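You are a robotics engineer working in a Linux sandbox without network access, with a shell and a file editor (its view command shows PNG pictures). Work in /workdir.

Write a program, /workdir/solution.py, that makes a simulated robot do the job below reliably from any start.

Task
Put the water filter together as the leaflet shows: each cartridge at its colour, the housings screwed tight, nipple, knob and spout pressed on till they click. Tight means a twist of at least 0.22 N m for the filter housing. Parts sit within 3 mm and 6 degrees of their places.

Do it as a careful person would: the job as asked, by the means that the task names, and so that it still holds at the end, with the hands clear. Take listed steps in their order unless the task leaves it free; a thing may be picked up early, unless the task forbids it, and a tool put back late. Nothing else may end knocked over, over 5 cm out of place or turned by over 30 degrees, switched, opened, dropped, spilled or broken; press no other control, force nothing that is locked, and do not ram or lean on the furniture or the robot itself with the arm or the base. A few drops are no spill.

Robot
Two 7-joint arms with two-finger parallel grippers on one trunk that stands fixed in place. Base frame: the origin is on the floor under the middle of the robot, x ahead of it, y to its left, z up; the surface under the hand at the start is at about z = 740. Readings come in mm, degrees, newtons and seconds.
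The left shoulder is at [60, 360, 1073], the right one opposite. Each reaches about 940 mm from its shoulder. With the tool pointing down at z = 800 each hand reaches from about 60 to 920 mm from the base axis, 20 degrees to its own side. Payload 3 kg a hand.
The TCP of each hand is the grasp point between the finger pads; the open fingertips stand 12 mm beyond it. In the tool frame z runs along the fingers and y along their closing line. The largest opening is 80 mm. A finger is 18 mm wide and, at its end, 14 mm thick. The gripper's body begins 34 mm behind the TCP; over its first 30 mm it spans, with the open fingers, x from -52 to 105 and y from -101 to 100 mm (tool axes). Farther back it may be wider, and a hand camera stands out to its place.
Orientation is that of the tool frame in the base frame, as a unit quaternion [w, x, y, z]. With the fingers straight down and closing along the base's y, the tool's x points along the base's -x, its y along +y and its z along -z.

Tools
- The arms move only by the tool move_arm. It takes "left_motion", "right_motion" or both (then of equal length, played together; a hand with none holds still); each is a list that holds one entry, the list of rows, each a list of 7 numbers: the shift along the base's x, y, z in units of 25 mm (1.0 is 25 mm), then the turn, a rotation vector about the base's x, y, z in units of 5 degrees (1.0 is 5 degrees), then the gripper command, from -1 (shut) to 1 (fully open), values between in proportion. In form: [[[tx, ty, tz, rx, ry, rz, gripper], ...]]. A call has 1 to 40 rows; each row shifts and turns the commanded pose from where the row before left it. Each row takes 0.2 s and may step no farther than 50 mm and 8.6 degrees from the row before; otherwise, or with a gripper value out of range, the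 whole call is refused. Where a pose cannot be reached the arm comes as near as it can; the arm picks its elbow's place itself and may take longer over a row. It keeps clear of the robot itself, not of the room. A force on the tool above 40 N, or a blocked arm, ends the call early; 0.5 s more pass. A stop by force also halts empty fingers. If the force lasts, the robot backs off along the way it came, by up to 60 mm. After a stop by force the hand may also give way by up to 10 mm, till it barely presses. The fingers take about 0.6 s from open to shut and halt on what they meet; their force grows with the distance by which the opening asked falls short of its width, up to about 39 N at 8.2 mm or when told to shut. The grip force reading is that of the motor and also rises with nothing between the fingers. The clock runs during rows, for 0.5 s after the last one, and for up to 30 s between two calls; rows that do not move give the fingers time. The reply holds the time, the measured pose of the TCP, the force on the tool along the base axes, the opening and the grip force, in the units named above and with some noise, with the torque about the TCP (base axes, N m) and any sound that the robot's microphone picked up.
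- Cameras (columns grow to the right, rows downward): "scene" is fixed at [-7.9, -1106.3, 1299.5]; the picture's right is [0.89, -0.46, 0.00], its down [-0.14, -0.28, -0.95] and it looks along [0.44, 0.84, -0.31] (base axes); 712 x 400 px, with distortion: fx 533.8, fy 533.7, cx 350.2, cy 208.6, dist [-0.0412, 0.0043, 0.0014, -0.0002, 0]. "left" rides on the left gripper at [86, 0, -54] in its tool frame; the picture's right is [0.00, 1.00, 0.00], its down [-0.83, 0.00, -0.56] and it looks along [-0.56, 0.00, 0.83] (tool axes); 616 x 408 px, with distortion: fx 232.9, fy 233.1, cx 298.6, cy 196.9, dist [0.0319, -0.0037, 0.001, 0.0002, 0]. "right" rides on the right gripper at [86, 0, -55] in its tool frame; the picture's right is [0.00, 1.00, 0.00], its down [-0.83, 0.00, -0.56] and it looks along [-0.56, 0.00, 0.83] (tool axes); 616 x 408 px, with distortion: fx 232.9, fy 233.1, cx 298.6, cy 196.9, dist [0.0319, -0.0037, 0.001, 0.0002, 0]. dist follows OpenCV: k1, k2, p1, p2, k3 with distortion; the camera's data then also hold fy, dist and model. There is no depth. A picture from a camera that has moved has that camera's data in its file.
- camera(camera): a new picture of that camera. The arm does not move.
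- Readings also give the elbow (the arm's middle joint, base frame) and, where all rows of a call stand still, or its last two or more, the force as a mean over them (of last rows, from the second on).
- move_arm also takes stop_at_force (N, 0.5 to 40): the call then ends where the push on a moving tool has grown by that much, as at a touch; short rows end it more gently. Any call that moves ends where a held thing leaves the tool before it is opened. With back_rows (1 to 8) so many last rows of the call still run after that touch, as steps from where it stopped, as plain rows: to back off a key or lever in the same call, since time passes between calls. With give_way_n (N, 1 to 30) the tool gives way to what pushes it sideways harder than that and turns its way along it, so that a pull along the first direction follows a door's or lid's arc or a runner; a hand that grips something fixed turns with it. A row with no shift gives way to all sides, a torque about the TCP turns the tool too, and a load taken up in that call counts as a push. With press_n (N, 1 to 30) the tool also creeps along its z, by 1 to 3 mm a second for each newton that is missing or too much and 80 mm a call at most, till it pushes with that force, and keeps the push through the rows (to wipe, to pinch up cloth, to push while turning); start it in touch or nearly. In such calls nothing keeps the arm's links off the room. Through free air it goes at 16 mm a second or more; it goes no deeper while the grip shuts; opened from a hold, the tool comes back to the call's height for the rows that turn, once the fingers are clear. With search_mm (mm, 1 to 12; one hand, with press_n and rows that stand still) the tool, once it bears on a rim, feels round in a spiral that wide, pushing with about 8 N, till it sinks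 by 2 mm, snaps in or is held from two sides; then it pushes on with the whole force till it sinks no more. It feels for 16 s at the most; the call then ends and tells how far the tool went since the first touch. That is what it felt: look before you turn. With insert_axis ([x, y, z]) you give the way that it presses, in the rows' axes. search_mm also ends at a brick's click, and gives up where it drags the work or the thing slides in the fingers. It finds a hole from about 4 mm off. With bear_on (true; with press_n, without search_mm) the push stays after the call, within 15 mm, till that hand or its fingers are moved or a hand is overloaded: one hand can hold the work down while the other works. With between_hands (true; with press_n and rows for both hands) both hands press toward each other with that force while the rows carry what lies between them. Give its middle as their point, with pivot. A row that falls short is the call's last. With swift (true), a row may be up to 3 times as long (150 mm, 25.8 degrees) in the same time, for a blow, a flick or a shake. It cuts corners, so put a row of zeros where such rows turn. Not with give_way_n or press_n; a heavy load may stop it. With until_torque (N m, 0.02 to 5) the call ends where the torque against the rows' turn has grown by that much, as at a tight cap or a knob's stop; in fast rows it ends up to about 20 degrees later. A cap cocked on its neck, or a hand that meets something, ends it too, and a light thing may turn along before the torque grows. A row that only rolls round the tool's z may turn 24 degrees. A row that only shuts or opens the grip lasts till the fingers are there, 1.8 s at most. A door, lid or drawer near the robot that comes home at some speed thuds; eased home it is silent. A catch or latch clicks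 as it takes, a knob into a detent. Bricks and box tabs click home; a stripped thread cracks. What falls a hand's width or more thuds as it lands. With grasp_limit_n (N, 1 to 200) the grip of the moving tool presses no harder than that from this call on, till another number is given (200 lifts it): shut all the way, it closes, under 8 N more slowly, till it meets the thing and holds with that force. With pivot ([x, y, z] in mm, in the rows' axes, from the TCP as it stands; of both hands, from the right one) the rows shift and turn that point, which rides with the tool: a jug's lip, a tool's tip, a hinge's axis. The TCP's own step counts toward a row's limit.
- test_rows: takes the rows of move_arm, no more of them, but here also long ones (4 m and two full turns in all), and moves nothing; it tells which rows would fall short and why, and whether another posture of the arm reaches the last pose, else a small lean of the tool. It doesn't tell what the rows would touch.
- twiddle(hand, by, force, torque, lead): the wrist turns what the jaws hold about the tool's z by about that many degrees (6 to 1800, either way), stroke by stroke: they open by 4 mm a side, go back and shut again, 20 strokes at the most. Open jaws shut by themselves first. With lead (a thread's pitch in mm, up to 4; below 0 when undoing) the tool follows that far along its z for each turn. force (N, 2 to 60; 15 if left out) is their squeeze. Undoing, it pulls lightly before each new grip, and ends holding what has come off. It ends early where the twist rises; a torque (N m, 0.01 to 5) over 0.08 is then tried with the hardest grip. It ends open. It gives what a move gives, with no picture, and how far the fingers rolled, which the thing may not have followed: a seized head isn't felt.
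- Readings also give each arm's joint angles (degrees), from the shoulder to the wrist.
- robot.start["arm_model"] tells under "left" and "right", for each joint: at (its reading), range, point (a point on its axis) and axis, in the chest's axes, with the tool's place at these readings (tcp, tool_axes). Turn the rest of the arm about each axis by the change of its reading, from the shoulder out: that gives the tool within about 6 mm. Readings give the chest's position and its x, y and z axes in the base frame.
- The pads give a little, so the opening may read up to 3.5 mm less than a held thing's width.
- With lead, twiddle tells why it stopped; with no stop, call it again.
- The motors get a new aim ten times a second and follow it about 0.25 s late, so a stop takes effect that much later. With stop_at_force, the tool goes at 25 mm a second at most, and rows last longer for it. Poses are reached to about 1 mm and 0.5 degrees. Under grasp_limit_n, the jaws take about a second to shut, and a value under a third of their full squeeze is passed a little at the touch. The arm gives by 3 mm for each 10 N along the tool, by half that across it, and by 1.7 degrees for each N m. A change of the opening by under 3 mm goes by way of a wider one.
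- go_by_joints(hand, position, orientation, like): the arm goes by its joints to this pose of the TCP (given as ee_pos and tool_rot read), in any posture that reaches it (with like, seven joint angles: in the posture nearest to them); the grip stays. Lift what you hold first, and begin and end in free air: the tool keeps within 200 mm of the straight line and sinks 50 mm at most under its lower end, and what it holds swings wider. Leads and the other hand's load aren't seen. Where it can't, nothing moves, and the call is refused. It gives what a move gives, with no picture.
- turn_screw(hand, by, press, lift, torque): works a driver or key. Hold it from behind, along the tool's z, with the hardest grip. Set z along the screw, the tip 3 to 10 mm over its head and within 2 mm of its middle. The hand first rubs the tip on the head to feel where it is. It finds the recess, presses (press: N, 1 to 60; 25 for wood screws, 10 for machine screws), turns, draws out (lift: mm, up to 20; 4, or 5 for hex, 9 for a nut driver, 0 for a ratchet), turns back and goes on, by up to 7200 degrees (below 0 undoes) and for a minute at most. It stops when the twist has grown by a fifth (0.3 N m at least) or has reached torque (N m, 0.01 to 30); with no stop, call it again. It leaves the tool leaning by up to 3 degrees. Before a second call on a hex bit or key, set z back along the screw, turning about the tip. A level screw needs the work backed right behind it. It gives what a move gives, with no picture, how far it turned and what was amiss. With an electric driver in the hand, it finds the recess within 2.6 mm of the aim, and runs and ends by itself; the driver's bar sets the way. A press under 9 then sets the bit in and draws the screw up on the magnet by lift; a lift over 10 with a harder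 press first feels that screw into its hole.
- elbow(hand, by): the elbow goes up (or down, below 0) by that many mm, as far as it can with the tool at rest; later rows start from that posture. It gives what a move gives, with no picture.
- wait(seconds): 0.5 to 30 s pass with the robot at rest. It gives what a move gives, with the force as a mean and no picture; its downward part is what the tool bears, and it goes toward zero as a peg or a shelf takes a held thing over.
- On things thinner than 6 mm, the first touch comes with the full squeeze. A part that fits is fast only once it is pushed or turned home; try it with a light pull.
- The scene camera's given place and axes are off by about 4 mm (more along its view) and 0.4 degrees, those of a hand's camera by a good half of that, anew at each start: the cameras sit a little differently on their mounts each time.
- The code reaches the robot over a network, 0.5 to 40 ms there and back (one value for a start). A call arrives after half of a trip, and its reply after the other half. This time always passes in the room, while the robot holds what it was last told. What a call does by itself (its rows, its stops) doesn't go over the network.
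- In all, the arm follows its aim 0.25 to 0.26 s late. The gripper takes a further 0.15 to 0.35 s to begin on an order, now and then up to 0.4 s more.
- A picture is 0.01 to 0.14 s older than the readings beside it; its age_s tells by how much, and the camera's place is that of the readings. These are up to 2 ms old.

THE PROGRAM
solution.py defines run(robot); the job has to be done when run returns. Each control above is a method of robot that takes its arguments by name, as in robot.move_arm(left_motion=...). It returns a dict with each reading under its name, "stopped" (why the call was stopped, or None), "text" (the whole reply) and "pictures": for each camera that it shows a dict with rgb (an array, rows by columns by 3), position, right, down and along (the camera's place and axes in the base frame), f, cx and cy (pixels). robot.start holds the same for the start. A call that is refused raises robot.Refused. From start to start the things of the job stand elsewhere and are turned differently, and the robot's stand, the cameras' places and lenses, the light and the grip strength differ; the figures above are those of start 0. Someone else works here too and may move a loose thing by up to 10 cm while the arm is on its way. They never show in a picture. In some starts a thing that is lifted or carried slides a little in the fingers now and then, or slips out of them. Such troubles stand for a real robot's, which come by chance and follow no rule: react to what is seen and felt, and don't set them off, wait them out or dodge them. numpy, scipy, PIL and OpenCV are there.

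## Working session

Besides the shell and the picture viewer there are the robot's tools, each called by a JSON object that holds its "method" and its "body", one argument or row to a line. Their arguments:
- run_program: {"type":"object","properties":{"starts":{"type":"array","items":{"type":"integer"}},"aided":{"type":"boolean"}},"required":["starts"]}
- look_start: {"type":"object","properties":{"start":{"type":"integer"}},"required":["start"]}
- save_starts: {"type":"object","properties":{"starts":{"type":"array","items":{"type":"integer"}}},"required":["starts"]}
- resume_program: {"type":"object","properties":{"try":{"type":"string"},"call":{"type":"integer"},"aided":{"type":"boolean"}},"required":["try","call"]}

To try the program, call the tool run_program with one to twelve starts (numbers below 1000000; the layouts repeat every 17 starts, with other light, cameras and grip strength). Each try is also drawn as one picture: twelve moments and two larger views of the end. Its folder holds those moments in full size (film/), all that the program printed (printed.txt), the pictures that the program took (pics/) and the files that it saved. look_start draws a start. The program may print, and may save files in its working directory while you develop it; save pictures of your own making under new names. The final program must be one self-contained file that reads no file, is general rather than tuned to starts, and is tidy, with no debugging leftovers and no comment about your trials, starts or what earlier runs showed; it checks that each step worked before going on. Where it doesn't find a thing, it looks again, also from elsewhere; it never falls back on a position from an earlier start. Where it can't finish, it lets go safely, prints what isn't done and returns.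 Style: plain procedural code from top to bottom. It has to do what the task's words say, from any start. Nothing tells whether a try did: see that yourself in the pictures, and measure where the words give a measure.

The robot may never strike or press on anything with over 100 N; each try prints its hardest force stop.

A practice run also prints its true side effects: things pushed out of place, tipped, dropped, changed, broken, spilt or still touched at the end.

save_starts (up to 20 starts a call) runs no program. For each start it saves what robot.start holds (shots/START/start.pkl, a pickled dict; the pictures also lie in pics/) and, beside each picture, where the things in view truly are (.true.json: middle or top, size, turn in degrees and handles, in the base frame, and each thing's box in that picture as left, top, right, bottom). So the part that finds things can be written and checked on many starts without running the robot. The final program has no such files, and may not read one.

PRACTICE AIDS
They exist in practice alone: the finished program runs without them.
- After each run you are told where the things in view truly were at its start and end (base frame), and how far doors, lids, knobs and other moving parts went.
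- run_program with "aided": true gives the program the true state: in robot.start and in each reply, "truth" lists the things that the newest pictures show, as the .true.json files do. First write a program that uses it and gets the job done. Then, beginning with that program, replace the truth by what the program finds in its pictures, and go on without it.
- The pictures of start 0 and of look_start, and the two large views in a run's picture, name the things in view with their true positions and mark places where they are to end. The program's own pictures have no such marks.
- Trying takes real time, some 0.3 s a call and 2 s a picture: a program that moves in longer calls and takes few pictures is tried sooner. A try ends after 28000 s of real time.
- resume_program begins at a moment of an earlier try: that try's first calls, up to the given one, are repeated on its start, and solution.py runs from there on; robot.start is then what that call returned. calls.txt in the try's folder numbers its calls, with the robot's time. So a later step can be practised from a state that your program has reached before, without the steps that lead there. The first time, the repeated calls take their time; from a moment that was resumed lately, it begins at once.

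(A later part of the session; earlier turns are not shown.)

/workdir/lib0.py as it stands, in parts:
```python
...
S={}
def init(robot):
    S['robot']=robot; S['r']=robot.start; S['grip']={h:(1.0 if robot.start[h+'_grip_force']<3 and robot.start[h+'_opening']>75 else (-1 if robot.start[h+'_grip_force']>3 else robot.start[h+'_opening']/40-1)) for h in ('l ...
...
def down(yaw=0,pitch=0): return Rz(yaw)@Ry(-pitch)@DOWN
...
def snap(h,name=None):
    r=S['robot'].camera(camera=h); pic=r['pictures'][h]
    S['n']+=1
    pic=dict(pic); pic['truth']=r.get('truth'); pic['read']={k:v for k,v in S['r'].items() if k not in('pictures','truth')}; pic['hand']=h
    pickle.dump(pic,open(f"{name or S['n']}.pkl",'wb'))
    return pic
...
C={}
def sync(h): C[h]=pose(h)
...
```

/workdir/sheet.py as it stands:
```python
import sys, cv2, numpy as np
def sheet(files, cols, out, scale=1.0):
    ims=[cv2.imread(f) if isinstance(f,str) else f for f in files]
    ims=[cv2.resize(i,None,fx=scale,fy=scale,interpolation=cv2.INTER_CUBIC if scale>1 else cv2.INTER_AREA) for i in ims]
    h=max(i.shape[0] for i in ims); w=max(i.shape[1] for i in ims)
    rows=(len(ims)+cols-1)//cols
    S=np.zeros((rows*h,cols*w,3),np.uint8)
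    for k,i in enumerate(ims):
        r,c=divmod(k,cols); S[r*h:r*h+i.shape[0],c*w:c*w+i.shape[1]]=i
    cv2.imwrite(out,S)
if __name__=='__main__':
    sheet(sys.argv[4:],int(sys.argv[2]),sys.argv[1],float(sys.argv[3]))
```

View /workdir/v/a.png

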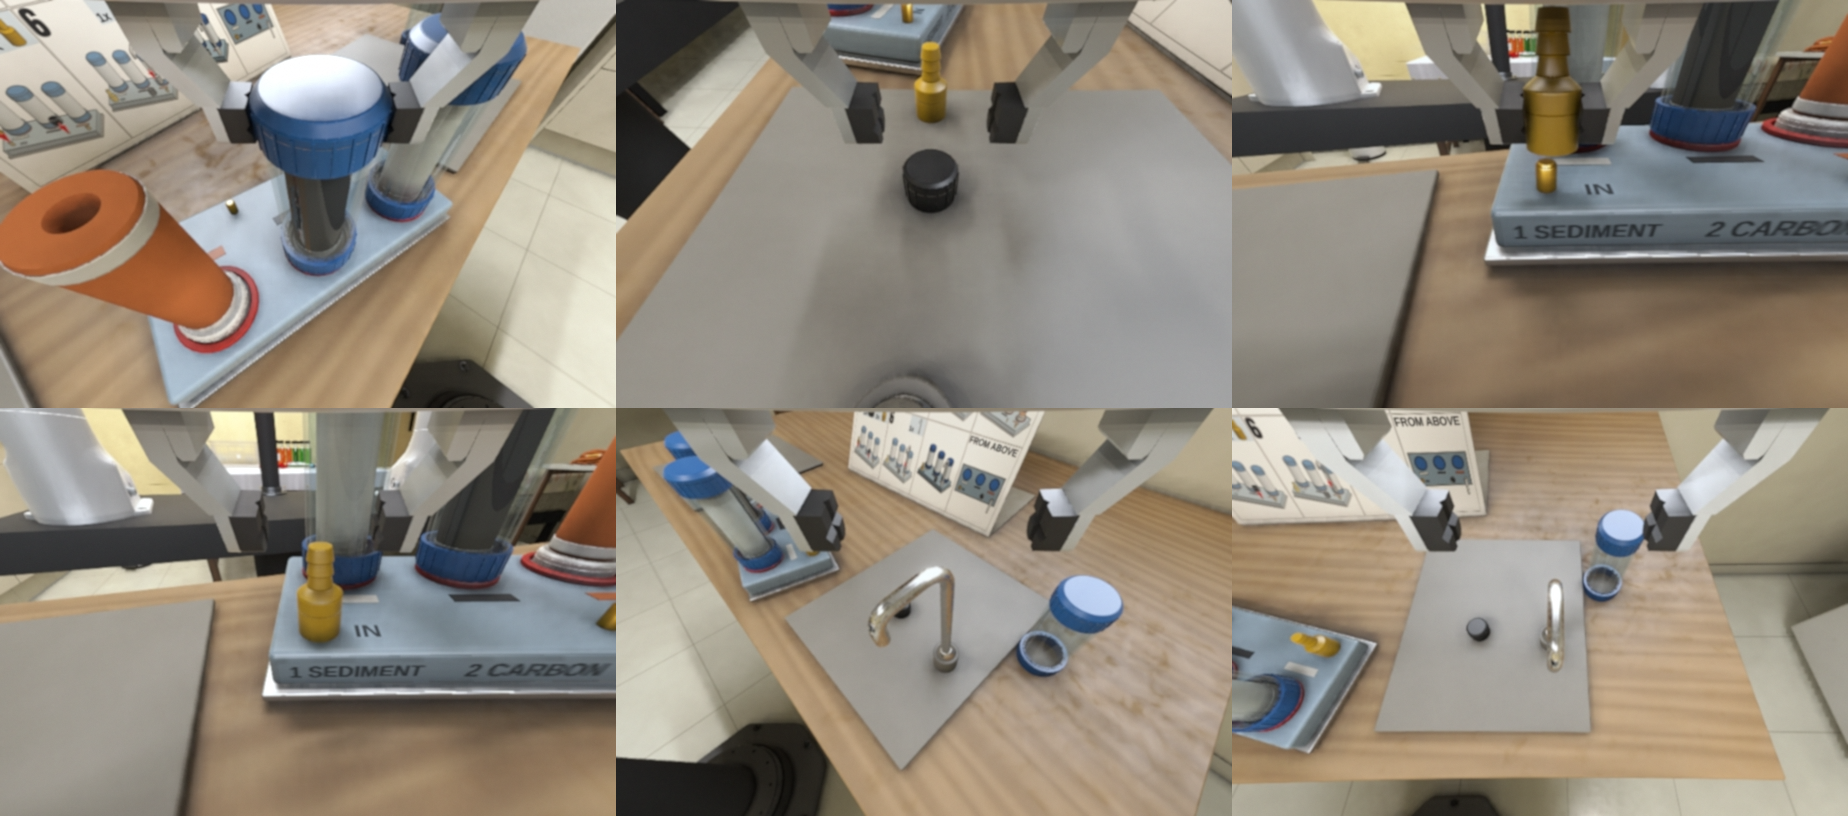

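View /workdir/v/b.png

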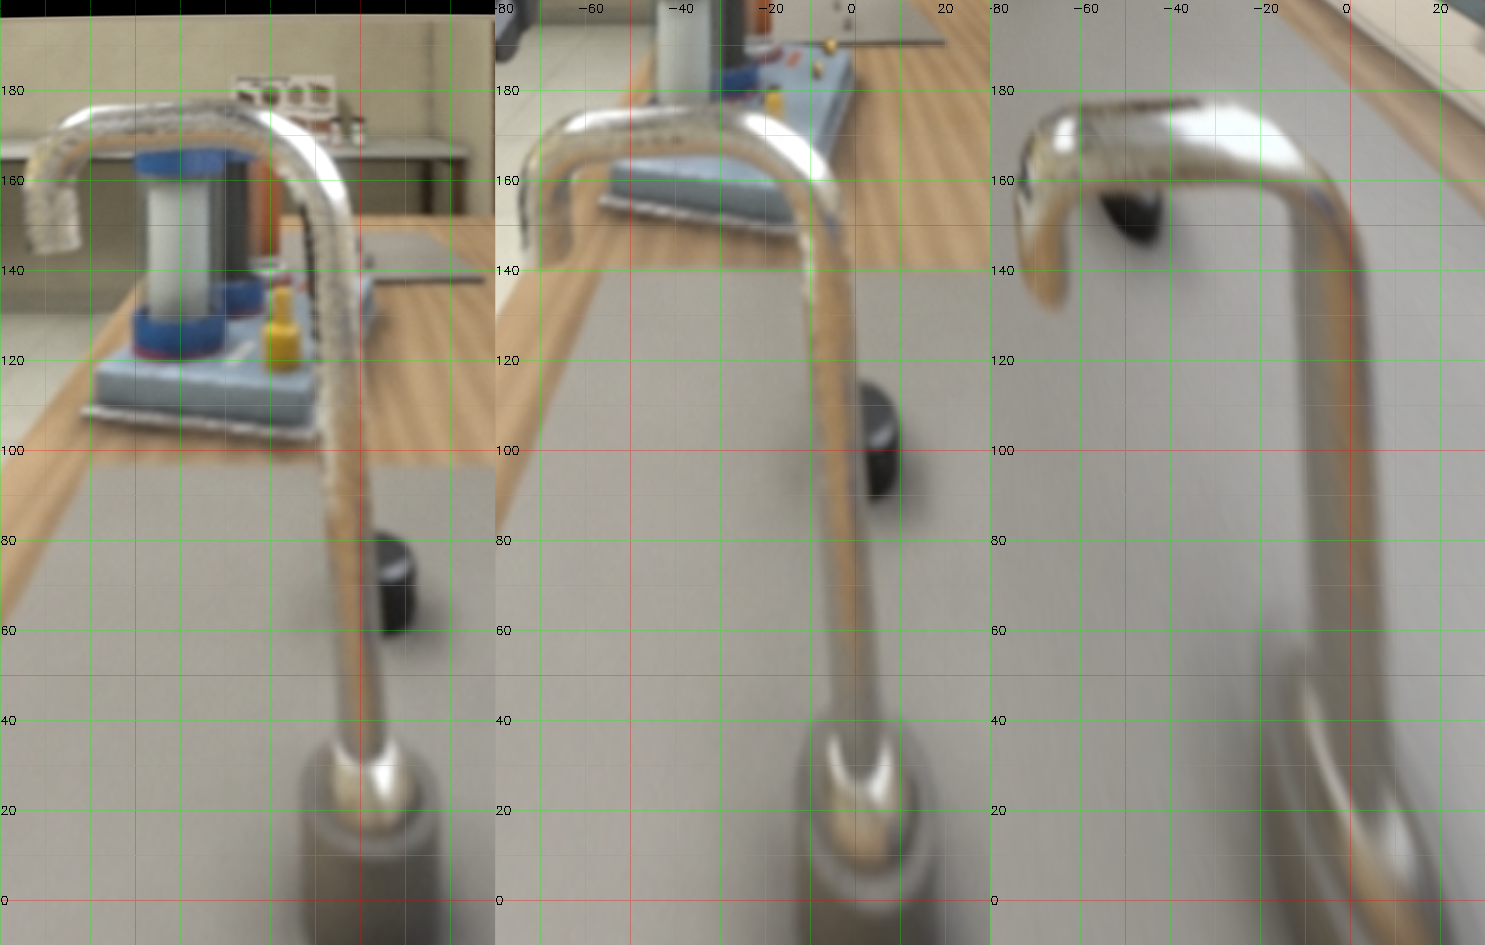

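```bash
cd /workdir; cat lib0.py > solution.py; cat >> solution.py <<'E'
def run(robot):
    init(robot); sync('left'); sync('right')
    for k,(x,y,z,pitch) in enumerate([(510,170,1150,-18),(640,170,1130,-12),(640,480,1130,-12),(510,480,1150,-18)]):
        m={}
        for h,yy in (('left',y),('right',y-650)):
            R=down(0,pitch); p=np.array([x,yy,z])-R@np.array([86,0,-54.])
            d=p-C[h][0]; w=Rot.from_matrix(R@C[h][1].T).as_rotvec(degrees=True); n=9
            m[h+'_motion']=[[list(map(float,list(d/n/25)+list(w/n/5)+[1]))]*n+[[0,0,0,0,0,0,1]]]; C[h]=(p,R)
        S['r']=robot.move_arm(**m)
        snap('left',f'l{k}'); snap('right',f'r{k}')
E
```

```text
(no output)
```

{"method": "run_program", "body": {
  "starts": [1,2,4,12],
  "aided": true
}}

```text
start 1: the program ran to its end; ended at 10 s after 12 calls; force stops 0; side effects: none; picture: runs/008_start1/film.png
truly, at the start (base frame, mm): filter base middle [661.0, 45.0, 771.0], turned 0.0 degrees; sealing ring middle [621.0, 497.0, 758.0], turned -100.0 degrees; sediment cartridge middle [677.0, 325.0, 800.0], turned 0.0 degrees; sealing ring middle [606.0, 411.0, 758.0], turned -100.0 degrees; carbon cartridge middle [804.0, 593.0, 757.0], turned -15.0 degrees; sealing ring middle [591.0, 324.0, 758.0], turned -100.0 degrees; ceramic cartridge middle [722.0, 432.0, 800.0], turned -103.0 degrees; filter housing middle [863.0, -57.0, 767.0], turned 154.0 degrees; filter housing middle [717.0, -205.0, 811.0], turned 57.0 degrees; filter housing middle [754.0, -318.0, 811.0], turned -117.0 degrees; hose nipple middle [627.0, -112.0, 770.0], turned 80.0 degrees; flow knob middle [535.0, -122.0, 754.0], turned 85.0 degrees; swivel spout middle [619.0, -300.0, 838.0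], turned -99.0 degrees; parts board middle [689.0, 396.0, 753.0], turned -100.0 degrees; parts board middle [696.0, -231.0, 757.0], turned -99.0 degrees
truly, at the end (base frame, mm): filter base middle [661.0, 45.0, 771.0], turned 0.0 degrees; sealing ring middle [621.0, 497.0, 758.0], turned -100.0 degrees; sediment cartridge middle [677.0, 325.0, 800.0], turned 0.0 degrees; sealing ring middle [606.0, 411.0, 758.0], turned -100.0 degrees; carbon cartridge middle [804.0, 593.0, 757.0], turned -15.0 degrees; sealing ring middle [591.0, 324.0, 758.0], turned -100.0 degrees; ceramic cartridge middle [722.0, 432.0, 800.0], turned -103.0 degrees; filter housing middle [863.0, -57.0, 767.0], turned 154.0 degrees; filter housing middle [717.0, -205.0, 811.0], turned 57.0 degrees; filter housing middle [754.0, -318.0, 811.0], turned -117.0 degrees; hose nipple middle [627.0, -112.0, 770.0], turned 80.0 degrees; flow knob middle [535.0, -122.0, 754.0], turned 85.0 degrees; swivel spout middle [619.0, -300.0, 838.0], turned -99.0 degrees; parts board middle [696.0, -231.0, 757.0], turned -99.0 degrees; parts board middle [689.0, 396.0, 753.0], turned -100.0 degrees

start 2: the program ran to its end; ended at 10 s after 12 calls; force stops 0; side effects: none; picture: runs/008_start2/film.png
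truly, at the start (base frame, mm): filter base middle [697.0, 88.0, 771.0], turned 141.0 degrees; sealing ring middle [610.0, 503.0, 758.0], turned -88.0 degrees; sediment cartridge middle [726.0, 225.0, 757.0], turned 150.0 degrees; sealing ring middle [612.0, 415.0, 758.0], turned -88.0 degrees; carbon cartridge middle [726.0, 611.0, 757.0], turned -173.0 degrees; sealing ring middle [615.0, 327.0, 758.0], turned -88.0 degrees; ceramic cartridge middle [706.0, 459.0, 800.0], turned -16.0 degrees; filter housing middle [824.0, -131.0, 811.0], turned 97.0 degrees; filter housing middle [766.0, -211.0, 811.0], turned 165.0 degrees; filter housing middle [773.0, -300.0, 811.0], turned -172.0 degrees; hose nipple middle [598.0, -132.0, 770.0], turned -132.0 degrees; flow knob middle [536.0, -164.0, 751.0], turned 154.0 degrees; swivel spout middle [643.0, -295.0, 838.0], turned -90.0 degrees; parts board middle [708.0, -215.0, 757.0], turned -90.0 degrees; parts board middle [697.0, 418.0, 753.0], turned -88.0 degrees
truly, at the end (base frame, mm): filter base middle [697.0, 88.0, 771.0], turned 141.0 degrees; sealing ring middle [610.0, 503.0, 758.0], turned -88.0 degrees; sediment cartridge middle [726.0, 225.0, 757.0], turned 150.0 degrees; sealing ring middle [612.0, 415.0, 758.0], turned -88.0 degrees; carbon cartridge middle [726.0, 611.0, 757.0], turned -173.0 degrees; sealing ring middle [615.0, 327.0, 758.0], turned -88.0 degrees; ceramic cartridge middle [706.0, 459.0, 800.0], turned -16.0 degrees; filter housing middle [824.0, -131.0, 811.0], turned 97.0 degrees; filter housing middle [766.0, -211.0, 811.0], turned 165.0 degrees; filter housing middle [773.0, -300.0, 811.0], turned -172.0 degrees; hose nipple middle [598.0, -132.0, 770.0], turned -132.0 degrees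; flow knob middle [536.0, -164.0, 751.0], turned 154.0 degrees; swivel spout middle [643.0, -295.0, 838.0], turned -90.0 degrees; parts board middle [697.0, 418.0, 753.0], turned -88.0 degrees; parts board middle [708.0, -215.0, 757.0], turned -90.0 degrees

start 4: the program ran to its end; ended at 11 s after 12 calls; force stops 0; side effects: none; picture: runs/008_start4/film.png
truly, at the start (base frame, mm): filter base middle [649.0, 162.0, 771.0], turned -85.0 degrees; sealing ring middle [523.0, 553.0, 758.0], turned -90.0 degrees; sediment cartridge middle [629.0, 396.0, 800.0], turned -124.0 degrees; sealing ring middle [523.0, 465.0, 758.0], turned -90.0 degrees; carbon cartridge middle [701.0, 621.0, 792.0], turned -146.0 degrees; sealing ring middle [523.0, 377.0, 758.0], turned -90.0 degrees; ceramic cartridge middle [692.0, 549.0, 800.0], turned -140.0 degrees; filter housing middle [724.0, -113.0, 811.0], turned -114.0 degrees; filter housing middle [834.0, -216.0, 768.0], turned 98.0 degrees; filter housing middle [688.0, -422.0, 767.0], turned 169.0 degrees; hose nipple middle [660.0, -32.0, 762.0], turned 28.0 degrees; flow knob middle [595.0, -173.0, 759.0], turned 174.0 degrees; swivel spout middle [537.0, -279.0, 838.0], turned -91.0 degrees; parts board middle [604.0, -201.0, 757.0], turned -91.0 degrees; parts board middle [608.0, 465.0, 753.0], turned -90.0 degrees
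truly, at the end (base frame, mm): filter base middle [649.0, 162.0, 771.0], turned -85.0 degrees; sealing ring middle [523.0, 553.0, 758.0], turned -90.0 degrees; sediment cartridge middle [629.0, 396.0, 800.0], turned -124.0 degrees; sealing ring middle [523.0, 465.0, 758.0], turned -90.0 degrees; carbon cartridge middle [701.0, 621.0, 792.0], turned -146.0 degrees; sealing ring middle [523.0, 377.0, 758.0], turned -90.0 degrees; ceramic cartridge middle [692.0, 549.0, 800.0], turned -140.0 degrees; filter housing middle [724.0, -113.0, 811.0], turned -114.0 degrees; filter housing middle [834.0, -216.0, 768.0], turned 98.0 degrees; filter housing middle [688.0, -422.0, 767.0], turned 169.0 degrees; hose nipple middle [660.0, -32.0, 762.0], turned 28.0 degrees; flow knob middle [595.0, -173.0, 759.0], turned 174.0 degrees; swivel spout middle [537.0, -279.0, 838.0], turned -91.0 degrees; parts board middle [608.0, 465.0, 753.0], turned -90.0 degrees; parts board middle [604.0, -201.0, 757.0], turned -91.0 degrees

start 12: the program ran to its end; ended at 12 s after 12 calls; force stops 0; side effects: none; picture: runs/008_start12/film.png
truly, at the start (base frame, mm): filter base middle [575.0, 68.0, 771.0], turned -4.0 degrees; sealing ring middle [524.0, 449.0, 758.0], turned -90.0 degrees; sediment cartridge middle [645.0, 176.0, 773.0], turned 22.0 degrees; sealing ring middle [525.0, 361.0, 758.0], turned -90.0 degrees; carbon cartridge middle [698.0, 433.0, 800.0], turned -87.0 degrees; sealing ring middle [526.0, 273.0, 758.0], turned -90.0 degrees; ceramic cartridge middle [603.0, 298.0, 800.0], turned -74.0 degrees; filter housing middle [728.0, -201.0, 811.0], turned 173.0 degrees; filter housing middle [678.0, -285.0, 811.0], turned -101.0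 degrees; filter housing middle [662.0, -372.0, 811.0], turned -101.0 degrees; hose nipple middle [538.0, -74.0, 762.0], turned -59.0 degrees; flow knob middle [448.0, -178.0, 755.0], turned 134.0 degrees; swivel spout middle [516.0, -336.0, 838.0], turned -101.0 degrees; parts board middle [594.0, -270.0, 757.0], turned -101.0 degrees; parts board middle [610.0, 361.0, 753.0], turned -90.0 degrees; leaflet middle [902.0, 15.0, 873.0], turned -95.0 degrees
truly, at the end (base frame, mm): filter base middle [575.0, 68.0, 771.0], turned -4.0 degrees; sealing ring middle [524.0, 449.0, 758.0], turned -90.0 degrees; sediment cartridge middle [645.0, 176.0, 773.0], turned 22.0 degrees; sealing ring middle [525.0, 361.0, 758.0], turned -90.0 degrees; carbon cartridge middle [698.0, 433.0, 800.0], turned -87.0 degrees; sealing ring middle [526.0, 273.0, 758.0], turned -90.0 degrees; ceramic cartridge middle [603.0, 298.0, 800.0], turned -74.0 degrees; filter housing middle [728.0, -201.0, 811.0], turned 173.0 degrees; filter housing middle [678.0, -285.0, 811.0], turned -101.0 degrees; filter housing middle [662.0, -372.0, 811.0], turned -101.0 degrees; hose nipple middle [538.0, -74.0, 762.0], turned -59.0 degrees; flow knob middle [448.0, -178.0, 755.0], turned 134.0 degrees; swivel spout middle [516.0, -336.0, 838.0], turned -101.0 degrees; parts board middle [594.0, -270.0, 757.0], turned -101.0 degrees; parts board middle [610.0, 361.0, 753.0], turned -90.0 degrees; leaflet middle [902.0, 15.0, 873.0], turned -95.0 degrees
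```

```bash
cd /workdir; ls runs
```

```text
002_start0
003_start0
004_start0
005_start0
006_start0
007_start0
008_start1
008_start12
008_start2
008_start4
```

{"method": "run_program", "body": {
  "starts": [3,5,6,7,8,9,10,11,13,14,15,16],
  "aided": true
}}

```text
start 3: the program ran to its end; ended at 11 s after 12 calls; force stops 0; side effects: none; picture: runs/009_start3/film.png
truly, at the start (base frame, mm): filter base middle [509.0, 114.0, 771.0], turned 170.0 degrees; sealing ring middle [465.0, 467.0, 758.0], turned -88.0 degrees; sediment cartridge middle [596.0, 296.0, 800.0], turned -88.0 degrees; sealing ring middle [468.0, 380.0, 758.0], turned -88.0 degrees; carbon cartridge middle [620.0, 482.0, 800.0], turned -134.0 degrees; sealing ring middle [471.0, 292.0, 758.0], turned -88.0 degrees; ceramic cartridge middle [554.0, 354.0, 800.0], turned 97.0 degrees; filter housing middle [624.0, -164.0, 811.0], turned -16.0 degrees; filter housing middle [620.0, -282.0, 811.0], turned 46.0 degrees; filter housing middle [759.0, -475.0, 767.0], turned -135.0 degrees; hose nipple middle [472.0, -178.0, 770.0], turned 60.0 degrees; flow knob middle [520.0, -296.0, 759.0], turned -54.0 degrees; swivel spout middle [492.0, -369.0, 838.0], turned -91.0 degrees; parts board middle [553.0, 383.0, 753.0], turned -88.0 degrees; parts board middle [558.0, -289.0, 757.0], turned -91.0 degrees; leaflet middle [868.0, 100.0, 873.0], turned -86.0 degrees
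truly, at the end (base frame, mm): filter base middle [509.0, 114.0, 771.0], turned 170.0 degrees; sealing ring middle [465.0, 467.0, 758.0], turned -88.0 degrees; sediment cartridge middle [596.0, 296.0, 800.0], turned -88.0 degrees; sealing ring middle [468.0, 380.0, 758.0], turned -88.0 degrees; carbon cartridge middle [620.0, 482.0, 800.0], turned -134.0 degrees; sealing ring middle [471.0, 292.0, 758.0], turned -88.0 degrees; ceramic cartridge middle [554.0, 354.0, 800.0], turned 97.0 degrees; filter housing middle [624.0, -164.0, 811.0], turned -16.0 degrees; filter housing middle [620.0, -282.0, 811.0], turned 46.0 degrees; filter housing middle [759.0, -475.0, 767.0], turned -135.0 degrees; hose nipple middle [472.0, -178.0, 770.0], turned 60.0 degrees; flow knob middle [520.0, -296.0, 759.0], turned -54.0 degrees; swivel spout middle [492.0, -369.0, 838.0], turned -91.0 degrees; parts board middle [553.0, 383.0, 753.0], turned -88.0 degrees; parts board middle [558.0, -289.0, 757.0], turned -91.0 degrees

start 5: the program ran to its end; ended at 11 s after 12 calls; force stops 0; side effects: none; picture: runs/009_start5/film.png
truly, at the start (base frame, mm): filter base middle [538.0, -12.0, 771.0], turned -96.0 degrees; sealing ring middle [494.0, 411.0, 758.0], turned -91.0 degrees; sediment cartridge middle [697.0, 70.0, 792.0], turned 2.0 degrees; sealing ring middle [493.0, 323.0, 758.0], turned -91.0 degrees; carbon cartridge middle [582.0, 444.0, 800.0], turned -179.0 degrees; sealing ring middle [492.0, 235.0, 758.0], turned -91.0 degrees; ceramic cartridge middle [593.0, 354.0, 800.0], turned 162.0 degrees; filter housing middle [714.0, -210.0, 811.0], turned -160.0 degrees; filter housing middle [707.0, -302.0, 811.0], turned 81.0 degrees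; filter housing middle [671.0, -522.0, 767.0], turned -88.0 degrees; hose nipple middle [572.0, -286.0, 770.0], turned -61.0 degrees; flow knob middle [456.0, -320.0, 759.0], turned 120.0 degrees; swivel spout middle [536.0, -400.0, 838.0], turned -86.0 degrees; parts board middle [595.0, -316.0, 757.0], turned -86.0 degrees; parts board middle [578.0, 321.0, 753.0], turned -91.0 degrees; leaflet middle [924.0, 25.0, 873.0], turned -94.0 degrees
truly, at the end (base frame, mm): filter base middle [538.0, -12.0, 771.0], turned -96.0 degrees; sealing ring middle [494.0, 411.0, 758.0], turned -91.0 degrees; sediment cartridge middle [697.0, 70.0, 792.0], turned 2.0 degrees; sealing ring middle [493.0, 323.0, 758.0], turned -91.0 degrees; carbon cartridge middle [582.0, 444.0, 800.0], turned -179.0 degrees; sealing ring middle [492.0, 235.0, 758.0], turned -91.0 degrees; ceramic cartridge middle [593.0, 354.0, 800.0], turned 162.0 degrees; filter housing middle [714.0, -210.0, 811.0], turned -160.0 degrees; filter housing middle [707.0, -302.0, 811.0], turned 81.0 degrees; filter housing middle [671.0, -522.0, 767.0], turned -88.0 degrees; hose nipple middle [572.0, -286.0, 770.0], turned -61.0 degrees; flow knob middle [456.0, -320.0, 759.0], turned 120.0 degrees; swivel spout middle [536.0, -400.0, 838.0], turned -86.0 degrees; parts board middle [595.0, -316.0, 757.0], turned -86.0 degrees; parts board middle [578.0, 321.0, 753.0], turned -91.0 degrees

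start 6: the program ran to its end; ended at 10 s after 12 calls; force stops 0; side effects: none; picture: runs/009_start6/film.png
truly, at the start (base frame, mm): filter base middle [663.0, 82.0, 771.0], turned 80.0 degrees; sealing ring middle [527.0, 539.0, 758.0], turned -95.0 degrees; sediment cartridge middle [488.0, 160.0, 792.0], turned 168.0 degrees; sealing ring middle [519.0, 451.0, 758.0], turned -95.0 degrees; carbon cartridge middle [684.0, 554.0, 800.0], turned -136.0 degrees; sealing ring middle [512.0, 364.0, 758.0], turned -95.0 degrees; ceramic cartridge middle [614.0, 446.0, 800.0], turned 23.0 degrees; filter housing middle [693.0, -127.0, 811.0], turned -90.0 degrees; filter housing middle [682.0, -248.0, 811.0], turned 1.0 degrees; filter housing middle [530.0, -401.0, 803.0], turned 41.0 degrees; hose nipple middle [478.0, -87.0, 770.0], turned 116.0 degrees; flow knob middle [465.0, -256.0, 759.0], turned 116.0 degrees; swivel spout middle [543.0, -295.0, 838.0], turned -90.0 degrees; parts board middle [608.0, -215.0, 757.0], turned -90.0 degrees; parts board middle [604.0, 444.0, 753.0], turned -95.0 degrees; leaflet middle [892.0, 130.0, 873.0], turned -92.0 degrees
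truly, at the end (base frame, mm): filter base middle [663.0, 82.0, 771.0], turned 80.0 degrees; sealing ring middle [527.0, 539.0, 758.0], turned -95.0 degrees; sediment cartridge middle [488.0, 160.0, 792.0], turned 168.0 degrees; sealing ring middle [519.0, 451.0, 758.0], turned -95.0 degrees; carbon cartridge middle [684.0, 554.0, 800.0], turned -136.0 degrees; sealing ring middle [512.0, 364.0, 758.0], turned -95.0 degrees; ceramic cartridge middle [614.0, 446.0, 800.0], turned 23.0 degrees; filter housing middle [693.0, -127.0, 811.0], turned -90.0 degrees; filter housing middle [682.0, -248.0, 811.0], turned 1.0 degrees; filter housing middle [530.0, -401.0, 803.0], turned 41.0 degrees; hose nipple middle [478.0, -87.0, 770.0], turned 116.0 degrees; flow knob middle [465.0, -256.0, 759.0], turned 116.0 degrees; swivel spout middle [543.0, -295.0, 838.0], turned -90.0 degrees; parts board middle [604.0, 444.0, 753.0], turned -95.0 degrees; parts board middle [608.0, -215.0, 757.0], turned -90.0 degrees

start 7: the program ran to its end; ended at 10 s after 12 calls; force stops 0; side effects: none; picture: runs/009_start7/film.png
truly, at the start (base frame, mm): filter base middle [571.0, 80.0, 771.0], turned -1.0 degrees; sealing ring middle [510.0, 457.0, 758.0], turned -89.0 degrees; sediment cartridge middle [617.0, 318.0, 800.0], turned -86.0 degrees; sealing ring middle [512.0, 369.0, 758.0], turned -89.0 degrees; carbon cartridge middle [524.0, 579.0, 792.0], turned -116.0 degrees; sealing ring middle [514.0, 281.0, 758.0], turned -89.0 degrees; ceramic cartridge middle [609.0, 380.0, 800.0], turned -6.0 degrees; filter housing middle [691.0, -120.0, 767.0], turned -3.0 degrees; filter housing middle [664.0, -281.0, 811.0], turned 81.0 degrees;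 filter housing middle [712.0, -551.0, 767.0], turned -2.0 degrees; hose nipple middle [526.0, -234.0, 770.0], turned -173.0 degrees; flow knob middle [603.0, -278.0, 759.0], turned 46.0 degrees; swivel spout middle [524.0, -381.0, 838.0], turned -97.0 degrees; parts board middle [599.0, -310.0, 757.0], turned -97.0 degrees; parts board middle [597.0, 371.0, 753.0], turned -89.0 degrees
truly, at the end (base frame, mm): filter base middle [571.0, 80.0, 771.0], turned -1.0 degrees; sealing ring middle [510.0, 457.0, 758.0], turned -89.0 degrees; sediment cartridge middle [617.0, 318.0, 800.0], turned -86.0 degrees; sealing ring middle [512.0, 369.0, 758.0], turned -89.0 degrees; carbon cartridge middle [524.0, 579.0, 792.0], turned -116.0 degrees; sealing ring middle [514.0, 281.0, 758.0], turned -89.0 degrees; ceramic cartridge middle [609.0, 380.0, 800.0], turned -6.0 degrees; filter housing middle [691.0, -120.0, 767.0], turned -3.0 degrees; filter housing middle [664.0, -281.0, 811.0], turned 81.0 degrees; filter housing middle [712.0, -551.0, 767.0], turned -2.0 degrees; hose nipple middle [526.0, -234.0, 770.0], turned -173.0 degrees; flow knob middle [603.0, -278.0, 759.0], turned 46.0 degrees; swivel spout middle [524.0, -381.0, 838.0], turned -97.0 degrees; parts board middle [597.0, 371.0, 753.0], turned -89.0 degrees; parts board middle [599.0, -310.0, 757.0], turned -97.0 degrees

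start 8: the program ran to its end; ended at 11 s after 12 calls; force stops 0; side effects: none; picture: runs/009_start8/film.png
truly, at the start (base frame, mm): filter base middle [637.0, 44.0, 771.0], turned 88.0 degrees; sealing ring middle [473.0, 453.0, 758.0], turned -90.0 degrees; sediment cartridge middle [529.0, 181.0, 757.0], turned 47.0 degrees; sealing ring middle [473.0, 365.0, 758.0], turned -90.0 degrees; carbon cartridge middle [745.0, 487.0, 792.0], turned -142.0 degrees; sealing ring middle [473.0, 277.0, 758.0], turned -90.0 degrees; ceramic cartridge middle [645.0, 420.0, 800.0], turned 129.0 degrees; filter housing middle [801.0, -235.0, 767.0], turned 0.0 degrees; filter housing middle [619.0, -272.0, 811.0], turned 116.0 degrees; filter housing middle [622.0, -441.0, 803.0], turned -151.0 degrees; hose nipple middle [563.0, -209.0, 770.0], turned -90.0 degrees; flow knob middle [488.0, -260.0, 759.0], turned -90.0 degrees; swivel spout middle [493.0, -345.0, 838.0], turned -90.0 degrees; parts board middle [558.0, -265.0, 757.0], turned -90.0 degrees; parts board middle [558.0, 365.0, 753.0], turned -90.0 degrees; leaflet middle [857.0, 93.0, 873.0], turned -97.0 degrees
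truly, at the end (base frame, mm): filter base middle [637.0, 44.0, 771.0], turned 88.0 degrees; sealing ring middle [473.0, 453.0, 758.0], turned -90.0 degrees; sediment cartridge middle [529.0, 181.0, 757.0], turned 47.0 degrees; sealing ring middle [473.0, 365.0, 758.0], turned -90.0 degrees; carbon cartridge middle [745.0, 487.0, 792.0], turned -142.0 degrees; sealing ring middle [473.0, 277.0, 758.0], turned -90.0 degrees; ceramic cartridge middle [645.0, 420.0, 800.0], turned 129.0 degrees; filter housing middle [801.0, -235.0, 767.0], turned 0.0 degrees; filter housing middle [619.0, -272.0, 811.0], turned 116.0 degrees; filter housing middle [622.0, -441.0, 803.0], turned -151.0 degrees; hose nipple middle [563.0, -209.0, 770.0], turned -90.0 degrees; flow knob middle [488.0, -260.0, 759.0], turned -90.0 degrees; swivel spout middle [493.0, -345.0, 838.0], turned -90.0 degrees; parts board middle [558.0, -265.0, 757.0], turned -90.0 degrees; parts board middle [558.0, 365.0, 753.0], turned -90.0 degrees

start 9: the program ran to its end; ended at 10 s after 12 calls; force stops 0; side effects: none; picture: runs/009_start9/film.png
truly, at the start (base frame, mm): filter base middle [478.0, -63.0, 771.0], turned 100.0 degrees; sealing ring middle [444.0, 360.0, 758.0], turned -93.0 degrees; sediment cartridge middle [554.0, 214.0, 800.0], turned 11.0 degrees; sealing ring middle [440.0, 272.0, 758.0], turned -93.0 degrees; carbon cartridge middle [648.0, 467.0, 757.0], turned 2.0 degrees; sealing ring middle [435.0, 184.0, 758.0], turned -93.0 degrees; ceramic cartridge middle [532.0, 278.0, 800.0], turned -147.0 degrees; filter housing middle [660.0, -279.0, 811.0], turned -90.0 degrees; filter housing middle [668.0, -365.0, 811.0], turned 130.0 degrees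; filter housing middle [657.0, -529.0, 803.0], turned 11.0 degrees; hose nipple middle [468.0, -275.0, 770.0], turned 149.0 degrees; flow knob middle [443.0, -385.0, 759.0], turned 41.0 degrees; swivel spout middle [493.0, -445.0, 838.0], turned -90.0 degrees; parts board middle [558.0, -365.0, 757.0], turned -90.0 degrees; parts board middle [525.0, 268.0, 753.0], turned -93.0 degrees; leaflet middle [840.0, -38.0, 873.0], turned -92.0 degrees
truly, at the end (base frame, mm): filter base middle [478.0, -63.0, 771.0], turned 100.0 degrees; sealing ring middle [444.0, 360.0, 758.0], turned -93.0 degrees; sediment cartridge middle [554.0, 214.0, 800.0], turned 11.0 degrees; sealing ring middle [440.0, 272.0, 758.0], turned -93.0 degrees; carbon cartridge middle [648.0, 467.0, 757.0], turned 2.0 degrees; sealing ring middle [435.0, 184.0, 758.0], turned -93.0 degrees; ceramic cartridge middle [532.0, 278.0, 800.0], turned -147.0 degrees; filter housing middle [660.0, -279.0, 811.0], turned -90.0 degrees; filter housing middle [668.0, -365.0, 811.0], turned 130.0 degrees; filter housing middle [657.0, -529.0, 803.0], turned 11.0 degrees; hose nipple middle [468.0, -275.0, 770.0], turned 149.0 degrees; flow knob middle [443.0, -385.0, 759.0], turned 41.0 degrees; swivel spout middle [493.0, -445.0, 838.0], turned -90.0 degrees; leaflet middle [840.0, -38.0, 873.0], turned -92.0 degrees; parts board middle [558.0, -365.0, 757.0], turned -90.0 degrees; parts board middle [525.0, 268.0, 753.0], turned -93.0 degrees

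start 10: the program ran to its end; ended at 10 s after 12 calls; force stops 0; side effects: none; picture: runs/009_start10/film.png
truly, at the start (base frame, mm): filter base middle [653.0, 2.0, 771.0], turned -168.0 degrees; sealing ring middle [600.0, 447.0, 758.0], turned -94.0 degrees; sediment cartridge middle [757.0, 239.0, 800.0], turned 14.0 degrees; sealing ring middle [595.0, 359.0, 758.0], turned -94.0 degrees; carbon cartridge middle [682.0, 435.0, 800.0], turned 119.0 degrees; sealing ring middle [589.0, 271.0, 758.0], turned -94.0 degrees; ceramic cartridge middle [750.0, 409.0, 800.0], turned 93.0 degrees; filter housing middle [794.0, -207.0, 811.0], turned 127.0 degrees; filter housing middle [811.0, -305.0, 811.0], turned -89.0 degrees; filter housing middle [803.0, -448.0, 811.0], turned -131.0 degrees; hose nipple middle [699.0, -288.0, 770.0], turned -43.0 degrees; flow knob middle [579.0, -317.0, 759.0], turned -167.0 degrees; swivel spout middle [626.0, -426.0, 838.0], turned -86.0 degrees; parts board middle [679.0, 353.0, 753.0], turned -94.0 degrees; parts board middle [685.0, -342.0, 757.0], turned -86.0 degrees
truly, at the end (base frame, mm): filter base middle [653.0, 2.0, 771.0], turned -168.0 degrees; sealing ring middle [600.0, 447.0, 758.0], turned -94.0 degrees; sediment cartridge middle [757.0, 239.0, 800.0], turned 14.0 degrees; sealing ring middle [595.0, 359.0, 758.0], turned -94.0 degrees; carbon cartridge middle [682.0, 435.0, 800.0], turned 119.0 degrees; sealing ring middle [589.0, 271.0, 758.0], turned -94.0 degrees; ceramic cartridge middle [750.0, 409.0, 800.0], turned 93.0 degrees; filter housing middle [794.0, -207.0, 811.0], turned 127.0 degrees; filter housing middle [811.0, -305.0, 811.0], turned -89.0 degrees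; filter housing middle [803.0, -448.0, 811.0], turned -131.0 degrees; hose nipple middle [699.0, -288.0, 770.0], turned -43.0 degrees; flow knob middle [579.0, -317.0, 759.0], turned -167.0 degrees; swivel spout middle [626.0, -426.0, 838.0], turned -86.0 degrees; parts board middle [679.0, 353.0, 753.0], turned -94.0 degrees; parts board middle [685.0, -342.0, 757.0], turned -86.0 degrees

start 11: the program ran to its end; ended at 11 s after 12 calls; force stops 0; side effects: none; picture: runs/009_start11/film.png
truly, at the start (base frame, mm): filter base middle [682.0, 57.0, 771.0], turned -22.0 degrees; sealing ring middle [587.0, 499.0, 758.0], turned -81.0 degrees; sediment cartridge middle [691.0, 355.0, 800.0], turned 80.0 degrees; sealing ring middle [601.0, 412.0, 758.0], turned -81.0 degrees; carbon cartridge middle [693.0, 543.0, 800.0], turned -139.0 degrees; sealing ring middle [614.0, 325.0, 758.0], turned -81.0 degrees; ceramic cartridge middle [724.0, 461.0, 800.0], turned -129.0 degrees; filter housing middle [793.0, -127.0, 811.0], turned -90.0 degrees; filter housing middle [843.0, -229.0, 811.0], turned -49.0 degrees; filter housing middle [734.0, -307.0, 811.0], turned 104.0 degrees; hose nipple middle [613.0, -128.0, 770.0], turned 36.0 degrees; flow knob middle [633.0, -253.0, 759.0], turned 75.0 degrees; swivel spout middle [643.0, -295.0, 838.0], turned -90.0 degrees; parts board middle [708.0, -215.0, 757.0], turned -90.0 degrees; parts board middle [685.0, 425.0, 753.0], turned -81.0 degrees
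truly, at the end (base frame, mm): filter base middle [682.0, 57.0, 771.0], turned -22.0 degrees; sealing ring middle [587.0, 499.0, 758.0], turned -81.0 degrees; sediment cartridge middle [691.0, 355.0, 800.0], turned 80.0 degrees; sealing ring middle [601.0, 412.0, 758.0], turned -81.0 degrees; carbon cartridge middle [693.0, 543.0, 800.0], turned -139.0 degrees; sealing ring middle [614.0, 325.0, 758.0], turned -81.0 degrees; ceramic cartridge middle [724.0, 461.0, 800.0], turned -129.0 degrees; filter housing middle [793.0, -127.0, 811.0], turned -90.0 degrees; filter housing middle [843.0, -229.0, 811.0], turned -49.0 degrees; filter housing middle [734.0, -307.0, 811.0], turned 104.0 degrees; hose nipple middle [613.0, -128.0, 770.0], turned 36.0 degrees; flow knob middle [633.0, -253.0, 759.0], turned 75.0 degrees; swivel spout middle [643.0, -295.0, 838.0], turned -90.0 degrees; parts board middle [685.0, 425.0, 753.0], turned -81.0 degrees; parts board middle [708.0, -215.0, 757.0], turned -90.0 degrees

start 13: the program ran to its end; ended at 10 s after 12 calls; force stops 0; side effects: none; picture: runs/009_start13/film.png
truly, at the start (base frame, mm): filter base middle [519.0, 1.0, 771.0], turned 93.0 degrees; sealing ring middle [505.0, 393.0, 758.0], turned -91.0 degrees; sediment cartridge middle [583.0, 184.0, 800.0], turned -123.0 degrees; sealing ring middle [503.0, 305.0, 758.0], turned -91.0 degrees; carbon cartridge middle [647.0, 522.0, 792.0], turned -125.0 degrees; sealing ring middle [501.0, 217.0, 758.0], turned -91.0 degrees; ceramic cartridge middle [589.0, 303.0, 800.0], turned 17.0 degrees; filter housing middle [715.0, -242.0, 811.0], turned -76.0 degrees; filter housing middle [718.0, -355.0, 811.0], turned 109.0 degrees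; filter housing middle [673.0, -542.0, 767.0], turned -167.0 degrees; hose nipple middle [499.0, -170.0, 762.0], turned 2.0 degrees; flow knob middle [452.0, -380.0, 755.0], turned -92.0 degrees; swivel spout middle [549.0, -425.0, 838.0], turned -88.0 degrees; parts board middle [588.0, 303.0, 753.0], turned -91.0 degrees; leaflet middle [875.0, 44.0, 873.0], turned -95.0 degrees; parts board middle [611.0, -342.0, 757.0], turned -88.0 degrees
truly, at the end (base frame, mm): filter base middle [519.0, 1.0, 771.0], turned 93.0 degrees; sealing ring middle [505.0, 393.0, 758.0], turned -91.0 degrees; sediment cartridge middle [583.0, 184.0, 800.0], turned -123.0 degrees; sealing ring middle [503.0, 305.0, 758.0], turned -91.0 degrees; carbon cartridge middle [647.0, 522.0, 792.0], turned -125.0 degrees; sealing ring middle [501.0, 217.0, 758.0], turned -91.0 degrees; ceramic cartridge middle [589.0, 303.0, 800.0], turned 17.0 degrees; filter housing middle [715.0, -242.0, 811.0], turned -76.0 degrees; filter housing middle [718.0, -355.0, 811.0], turned 109.0 degrees; filter housing middle [673.0, -542.0, 767.0], turned -167.0 degrees; hose nipple middle [499.0, -170.0, 762.0], turned 2.0 degrees; flow knob middle [452.0, -380.0, 755.0], turned -92.0 degrees; swivel spout middle [549.0, -425.0, 838.0], turned -88.0 degrees; parts board middle [588.0, 303.0, 753.0], turned -91.0 degrees; parts board middle [611.0, -342.0, 757.0], turned -88.0 degrees; leaflet middle [875.0, 44.0, 873.0], turned -95.0 degrees

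start 14: the program ran to its end; ended at 10 s after 12 calls; force stops 0; side effects: none; picture: runs/009_start14/film.png
truly, at the start (base frame, mm): filter base middle [573.0, 111.0, 771.0], turned -109.0 degrees; sealing ring middle [535.0, 526.0, 758.0], turned -83.0 degrees; sediment cartridge middle [730.0, 253.0, 757.0], turned -168.0 degrees; sealing ring middle [547.0, 439.0, 758.0], turned -83.0 degrees; carbon cartridge middle [598.0, 542.0, 800.0], turned 6.0 degrees; sealing ring middle [558.0, 352.0, 758.0], turned -83.0 degrees; ceramic cartridge middle [695.0, 441.0, 800.0], turned 24.0 degrees; filter housing middle [747.0, -24.0, 803.0], turned 117.0 degrees; filter housing middle [743.0, -203.0, 811.0], turned 22.0 degrees; filter housing middle [739.0, -321.0, 811.0], turned -15.0 degrees; hose nipple middle [524.0, -110.0, 770.0], turned -43.0 degrees; flow knob middle [634.0, -261.0, 759.0], turned 19.0 degrees; swivel spout middle [559.0, -302.0, 838.0], turned -99.0 degrees; parts board middle [637.0, -234.0, 757.0], turned -99.0 degrees; parts board middle [631.0, 450.0, 753.0], turned -83.0 degrees
truly, at the end (base frame, mm): filter base middle [573.0, 111.0, 771.0], turned -109.0 degrees; sealing ring middle [535.0, 526.0, 758.0], turned -83.0 degrees; sediment cartridge middle [730.0, 253.0, 757.0], turned -168.0 degrees; sealing ring middle [547.0, 439.0, 758.0], turned -83.0 degrees; carbon cartridge middle [598.0, 542.0, 800.0], turned 6.0 degrees; sealing ring middle [558.0, 352.0, 758.0], turned -83.0 degrees; ceramic cartridge middle [695.0, 441.0, 800.0], turned 24.0 degrees; filter housing middle [747.0, -24.0, 803.0], turned 117.0 degrees; filter housing middle [743.0, -203.0, 811.0], turned 22.0 degrees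; filter housing middle [739.0, -321.0, 811.0], turned -15.0 degrees; hose nipple middle [524.0, -110.0, 770.0], turned -43.0 degrees; flow knob middle [634.0, -261.0, 759.0], turned 19.0 degrees; swivel spout middle [559.0, -302.0, 838.0], turned -99.0 degrees; parts board middle [631.0, 450.0, 753.0], turned -83.0 degrees; parts board middle [637.0, -234.0, 757.0], turned -99.0 degrees

start 15: the program ran to its end; ended at 10 s after 12 calls; force stops 0; side effects: none; picture: runs/009_start15/film.png
truly, at the start (base frame, mm): filter base middle [717.0, 44.0, 771.0], turned -99.0 degrees; sealing ring middle [598.0, 445.0, 758.0], turned -94.0 degrees; sediment cartridge middle [685.0, 233.0, 800.0], turned 145.0 degrees; sealing ring middle [592.0, 357.0, 758.0], turned -94.0 degrees; carbon cartridge middle [784.0, 417.0, 800.0], turned 43.0 degrees; sealing ring middle [585.0, 270.0, 758.0], turned -94.0 degrees; ceramic cartridge middle [699.0, 377.0, 800.0], turned -130.0 degrees; filter housing middle [797.0, -183.0, 811.0], turned -89.0 degrees; filter housing middle [798.0, -271.0, 811.0], turned -89.0 degrees; filter housing middle [791.0, -389.0, 811.0], turned 22.0 degrees; hose nipple middle [596.0, -114.0, 762.0], turned -159.0 degrees; flow knob middle [553.0, -220.0, 756.0], turned -152.0 degrees; swivel spout middle [649.0, -353.0, 838.0], turned -89.0 degrees; parts board middle [713.0, -272.0, 757.0], turned -89.0 degrees; parts board middle [677.0, 351.0, 753.0], turned -94.0 degrees
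truly, at the end (base frame, mm): filter base middle [717.0, 44.0, 771.0], turned -99.0 degrees; sealing ring middle [598.0, 445.0, 758.0], turned -94.0 degrees; sediment cartridge middle [685.0, 233.0, 800.0], turned 145.0 degrees; sealing ring middle [592.0, 357.0, 758.0], turned -94.0 degrees; carbon cartridge middle [784.0, 417.0, 800.0], turned 43.0 degrees; sealing ring middle [585.0, 270.0, 758.0], turned -94.0 degrees; ceramic cartridge middle [699.0, 377.0, 800.0], turned -130.0 degrees; filter housing middle [797.0, -183.0, 811.0], turned -89.0 degrees; filter housing middle [798.0, -271.0, 811.0], turned -89.0 degrees; filter housing middle [791.0, -389.0, 811.0], turned 22.0 degrees; hose nipple middle [596.0, -114.0, 762.0], turned -159.0 degrees; flow knob middle [553.0, -220.0, 756.0], turned -152.0 degrees; swivel spout middle [649.0, -353.0, 838.0], turned -89.0 degrees; parts board middle [677.0, 351.0, 753.0], turned -94.0 degrees; parts board middle [713.0, -272.0, 757.0], turned -89.0 degrees

start 16: the program ran to its end; ended at 11 s after 12 calls; force stops 0; side effects: none; picture: runs/009_start16/film.png
truly, at the start (base frame, mm): filter base middle [682.0, 90.0, 771.0], turned -171.0 degrees; sealing ring middle [618.0, 564.0, 758.0], turned -91.0 degrees; sediment cartridge middle [674.0, 295.0, 792.0], turned 61.0 degrees; sealing ring middle [616.0, 476.0, 758.0], turned -91.0 degrees; carbon cartridge middle [716.0, 599.0, 800.0], turned -170.0 degrees; sealing ring middle [615.0, 388.0, 758.0], turned -91.0 degrees; ceramic cartridge middle [681.0, 480.0, 800.0], turned -84.0 degrees; filter housing middle [765.0, -76.0, 811.0], turned 130.0 degrees; filter housing middle [763.0, -167.0, 811.0], turned 17.0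 degrees; filter housing middle [755.0, -261.0, 811.0], turned -156.0 degrees; hose nipple middle [625.0, -58.0, 770.0], turned -172.0 degrees; flow knob middle [542.0, -130.0, 751.0], turned 48.0 degrees; swivel spout middle [643.0, -245.0, 838.0], turned -90.0 degrees; parts board middle [708.0, -165.0, 757.0], turned -90.0 degrees; parts board middle [701.0, 475.0, 753.0], turned -91.0 degrees
truly, at the end (base frame, mm): filter base middle [682.0, 90.0, 771.0], turned -171.0 degrees; sealing ring middle [618.0, 564.0, 758.0], turned -91.0 degrees; sediment cartridge middle [674.0, 295.0, 792.0], turned 61.0 degrees; sealing ring middle [616.0, 476.0, 758.0], turned -91.0 degrees; carbon cartridge middle [716.0, 599.0, 800.0], turned -170.0 degrees; sealing ring middle [615.0, 388.0, 758.0], turned -91.0 degrees; ceramic cartridge middle [681.0, 480.0, 800.0], turned -84.0 degrees; filter housing middle [765.0, -76.0, 811.0], turned 130.0 degrees; filter housing middle [763.0, -167.0, 811.0], turned 17.0 degrees; filter housing middle [755.0, -261.0, 811.0], turned -156.0 degrees; hose nipple middle [625.0, -58.0, 770.0], turned -172.0 degrees; flow knob middle [542.0, -130.0, 751.0], turned 48.0 degrees; swivel spout middle [643.0, -245.0, 838.0], turned -90.0 degrees; parts board middle [701.0, 475.0, 753.0], turned -91.0 degrees; parts board middle [708.0, -165.0, 757.0], turned -90.0 degrees
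```

```bash
cd /workdir
python3 - <<'E'
from cam import *
from sheet import sheet
L=lambda s,k:pickle.load(open(f'runs/{"008" if s in(1,2,4,12) else "009"}_start{s}/{k}.pkl','rb'))['rgb'][::-1,::-1,::-1].copy()
sheet([L(s,k) for s,k in ((1,'l2'),(1,'r2'),(1,'r3'),(12,'l0'),(12,'r3'),(4,'r2'),(2,'l1'),(7,'r1'),(8,'l0'),(3,'l3'),(15,'r3'),(16,'l3'))],3,'v/a.png')
E
```

```text
(no output)
```

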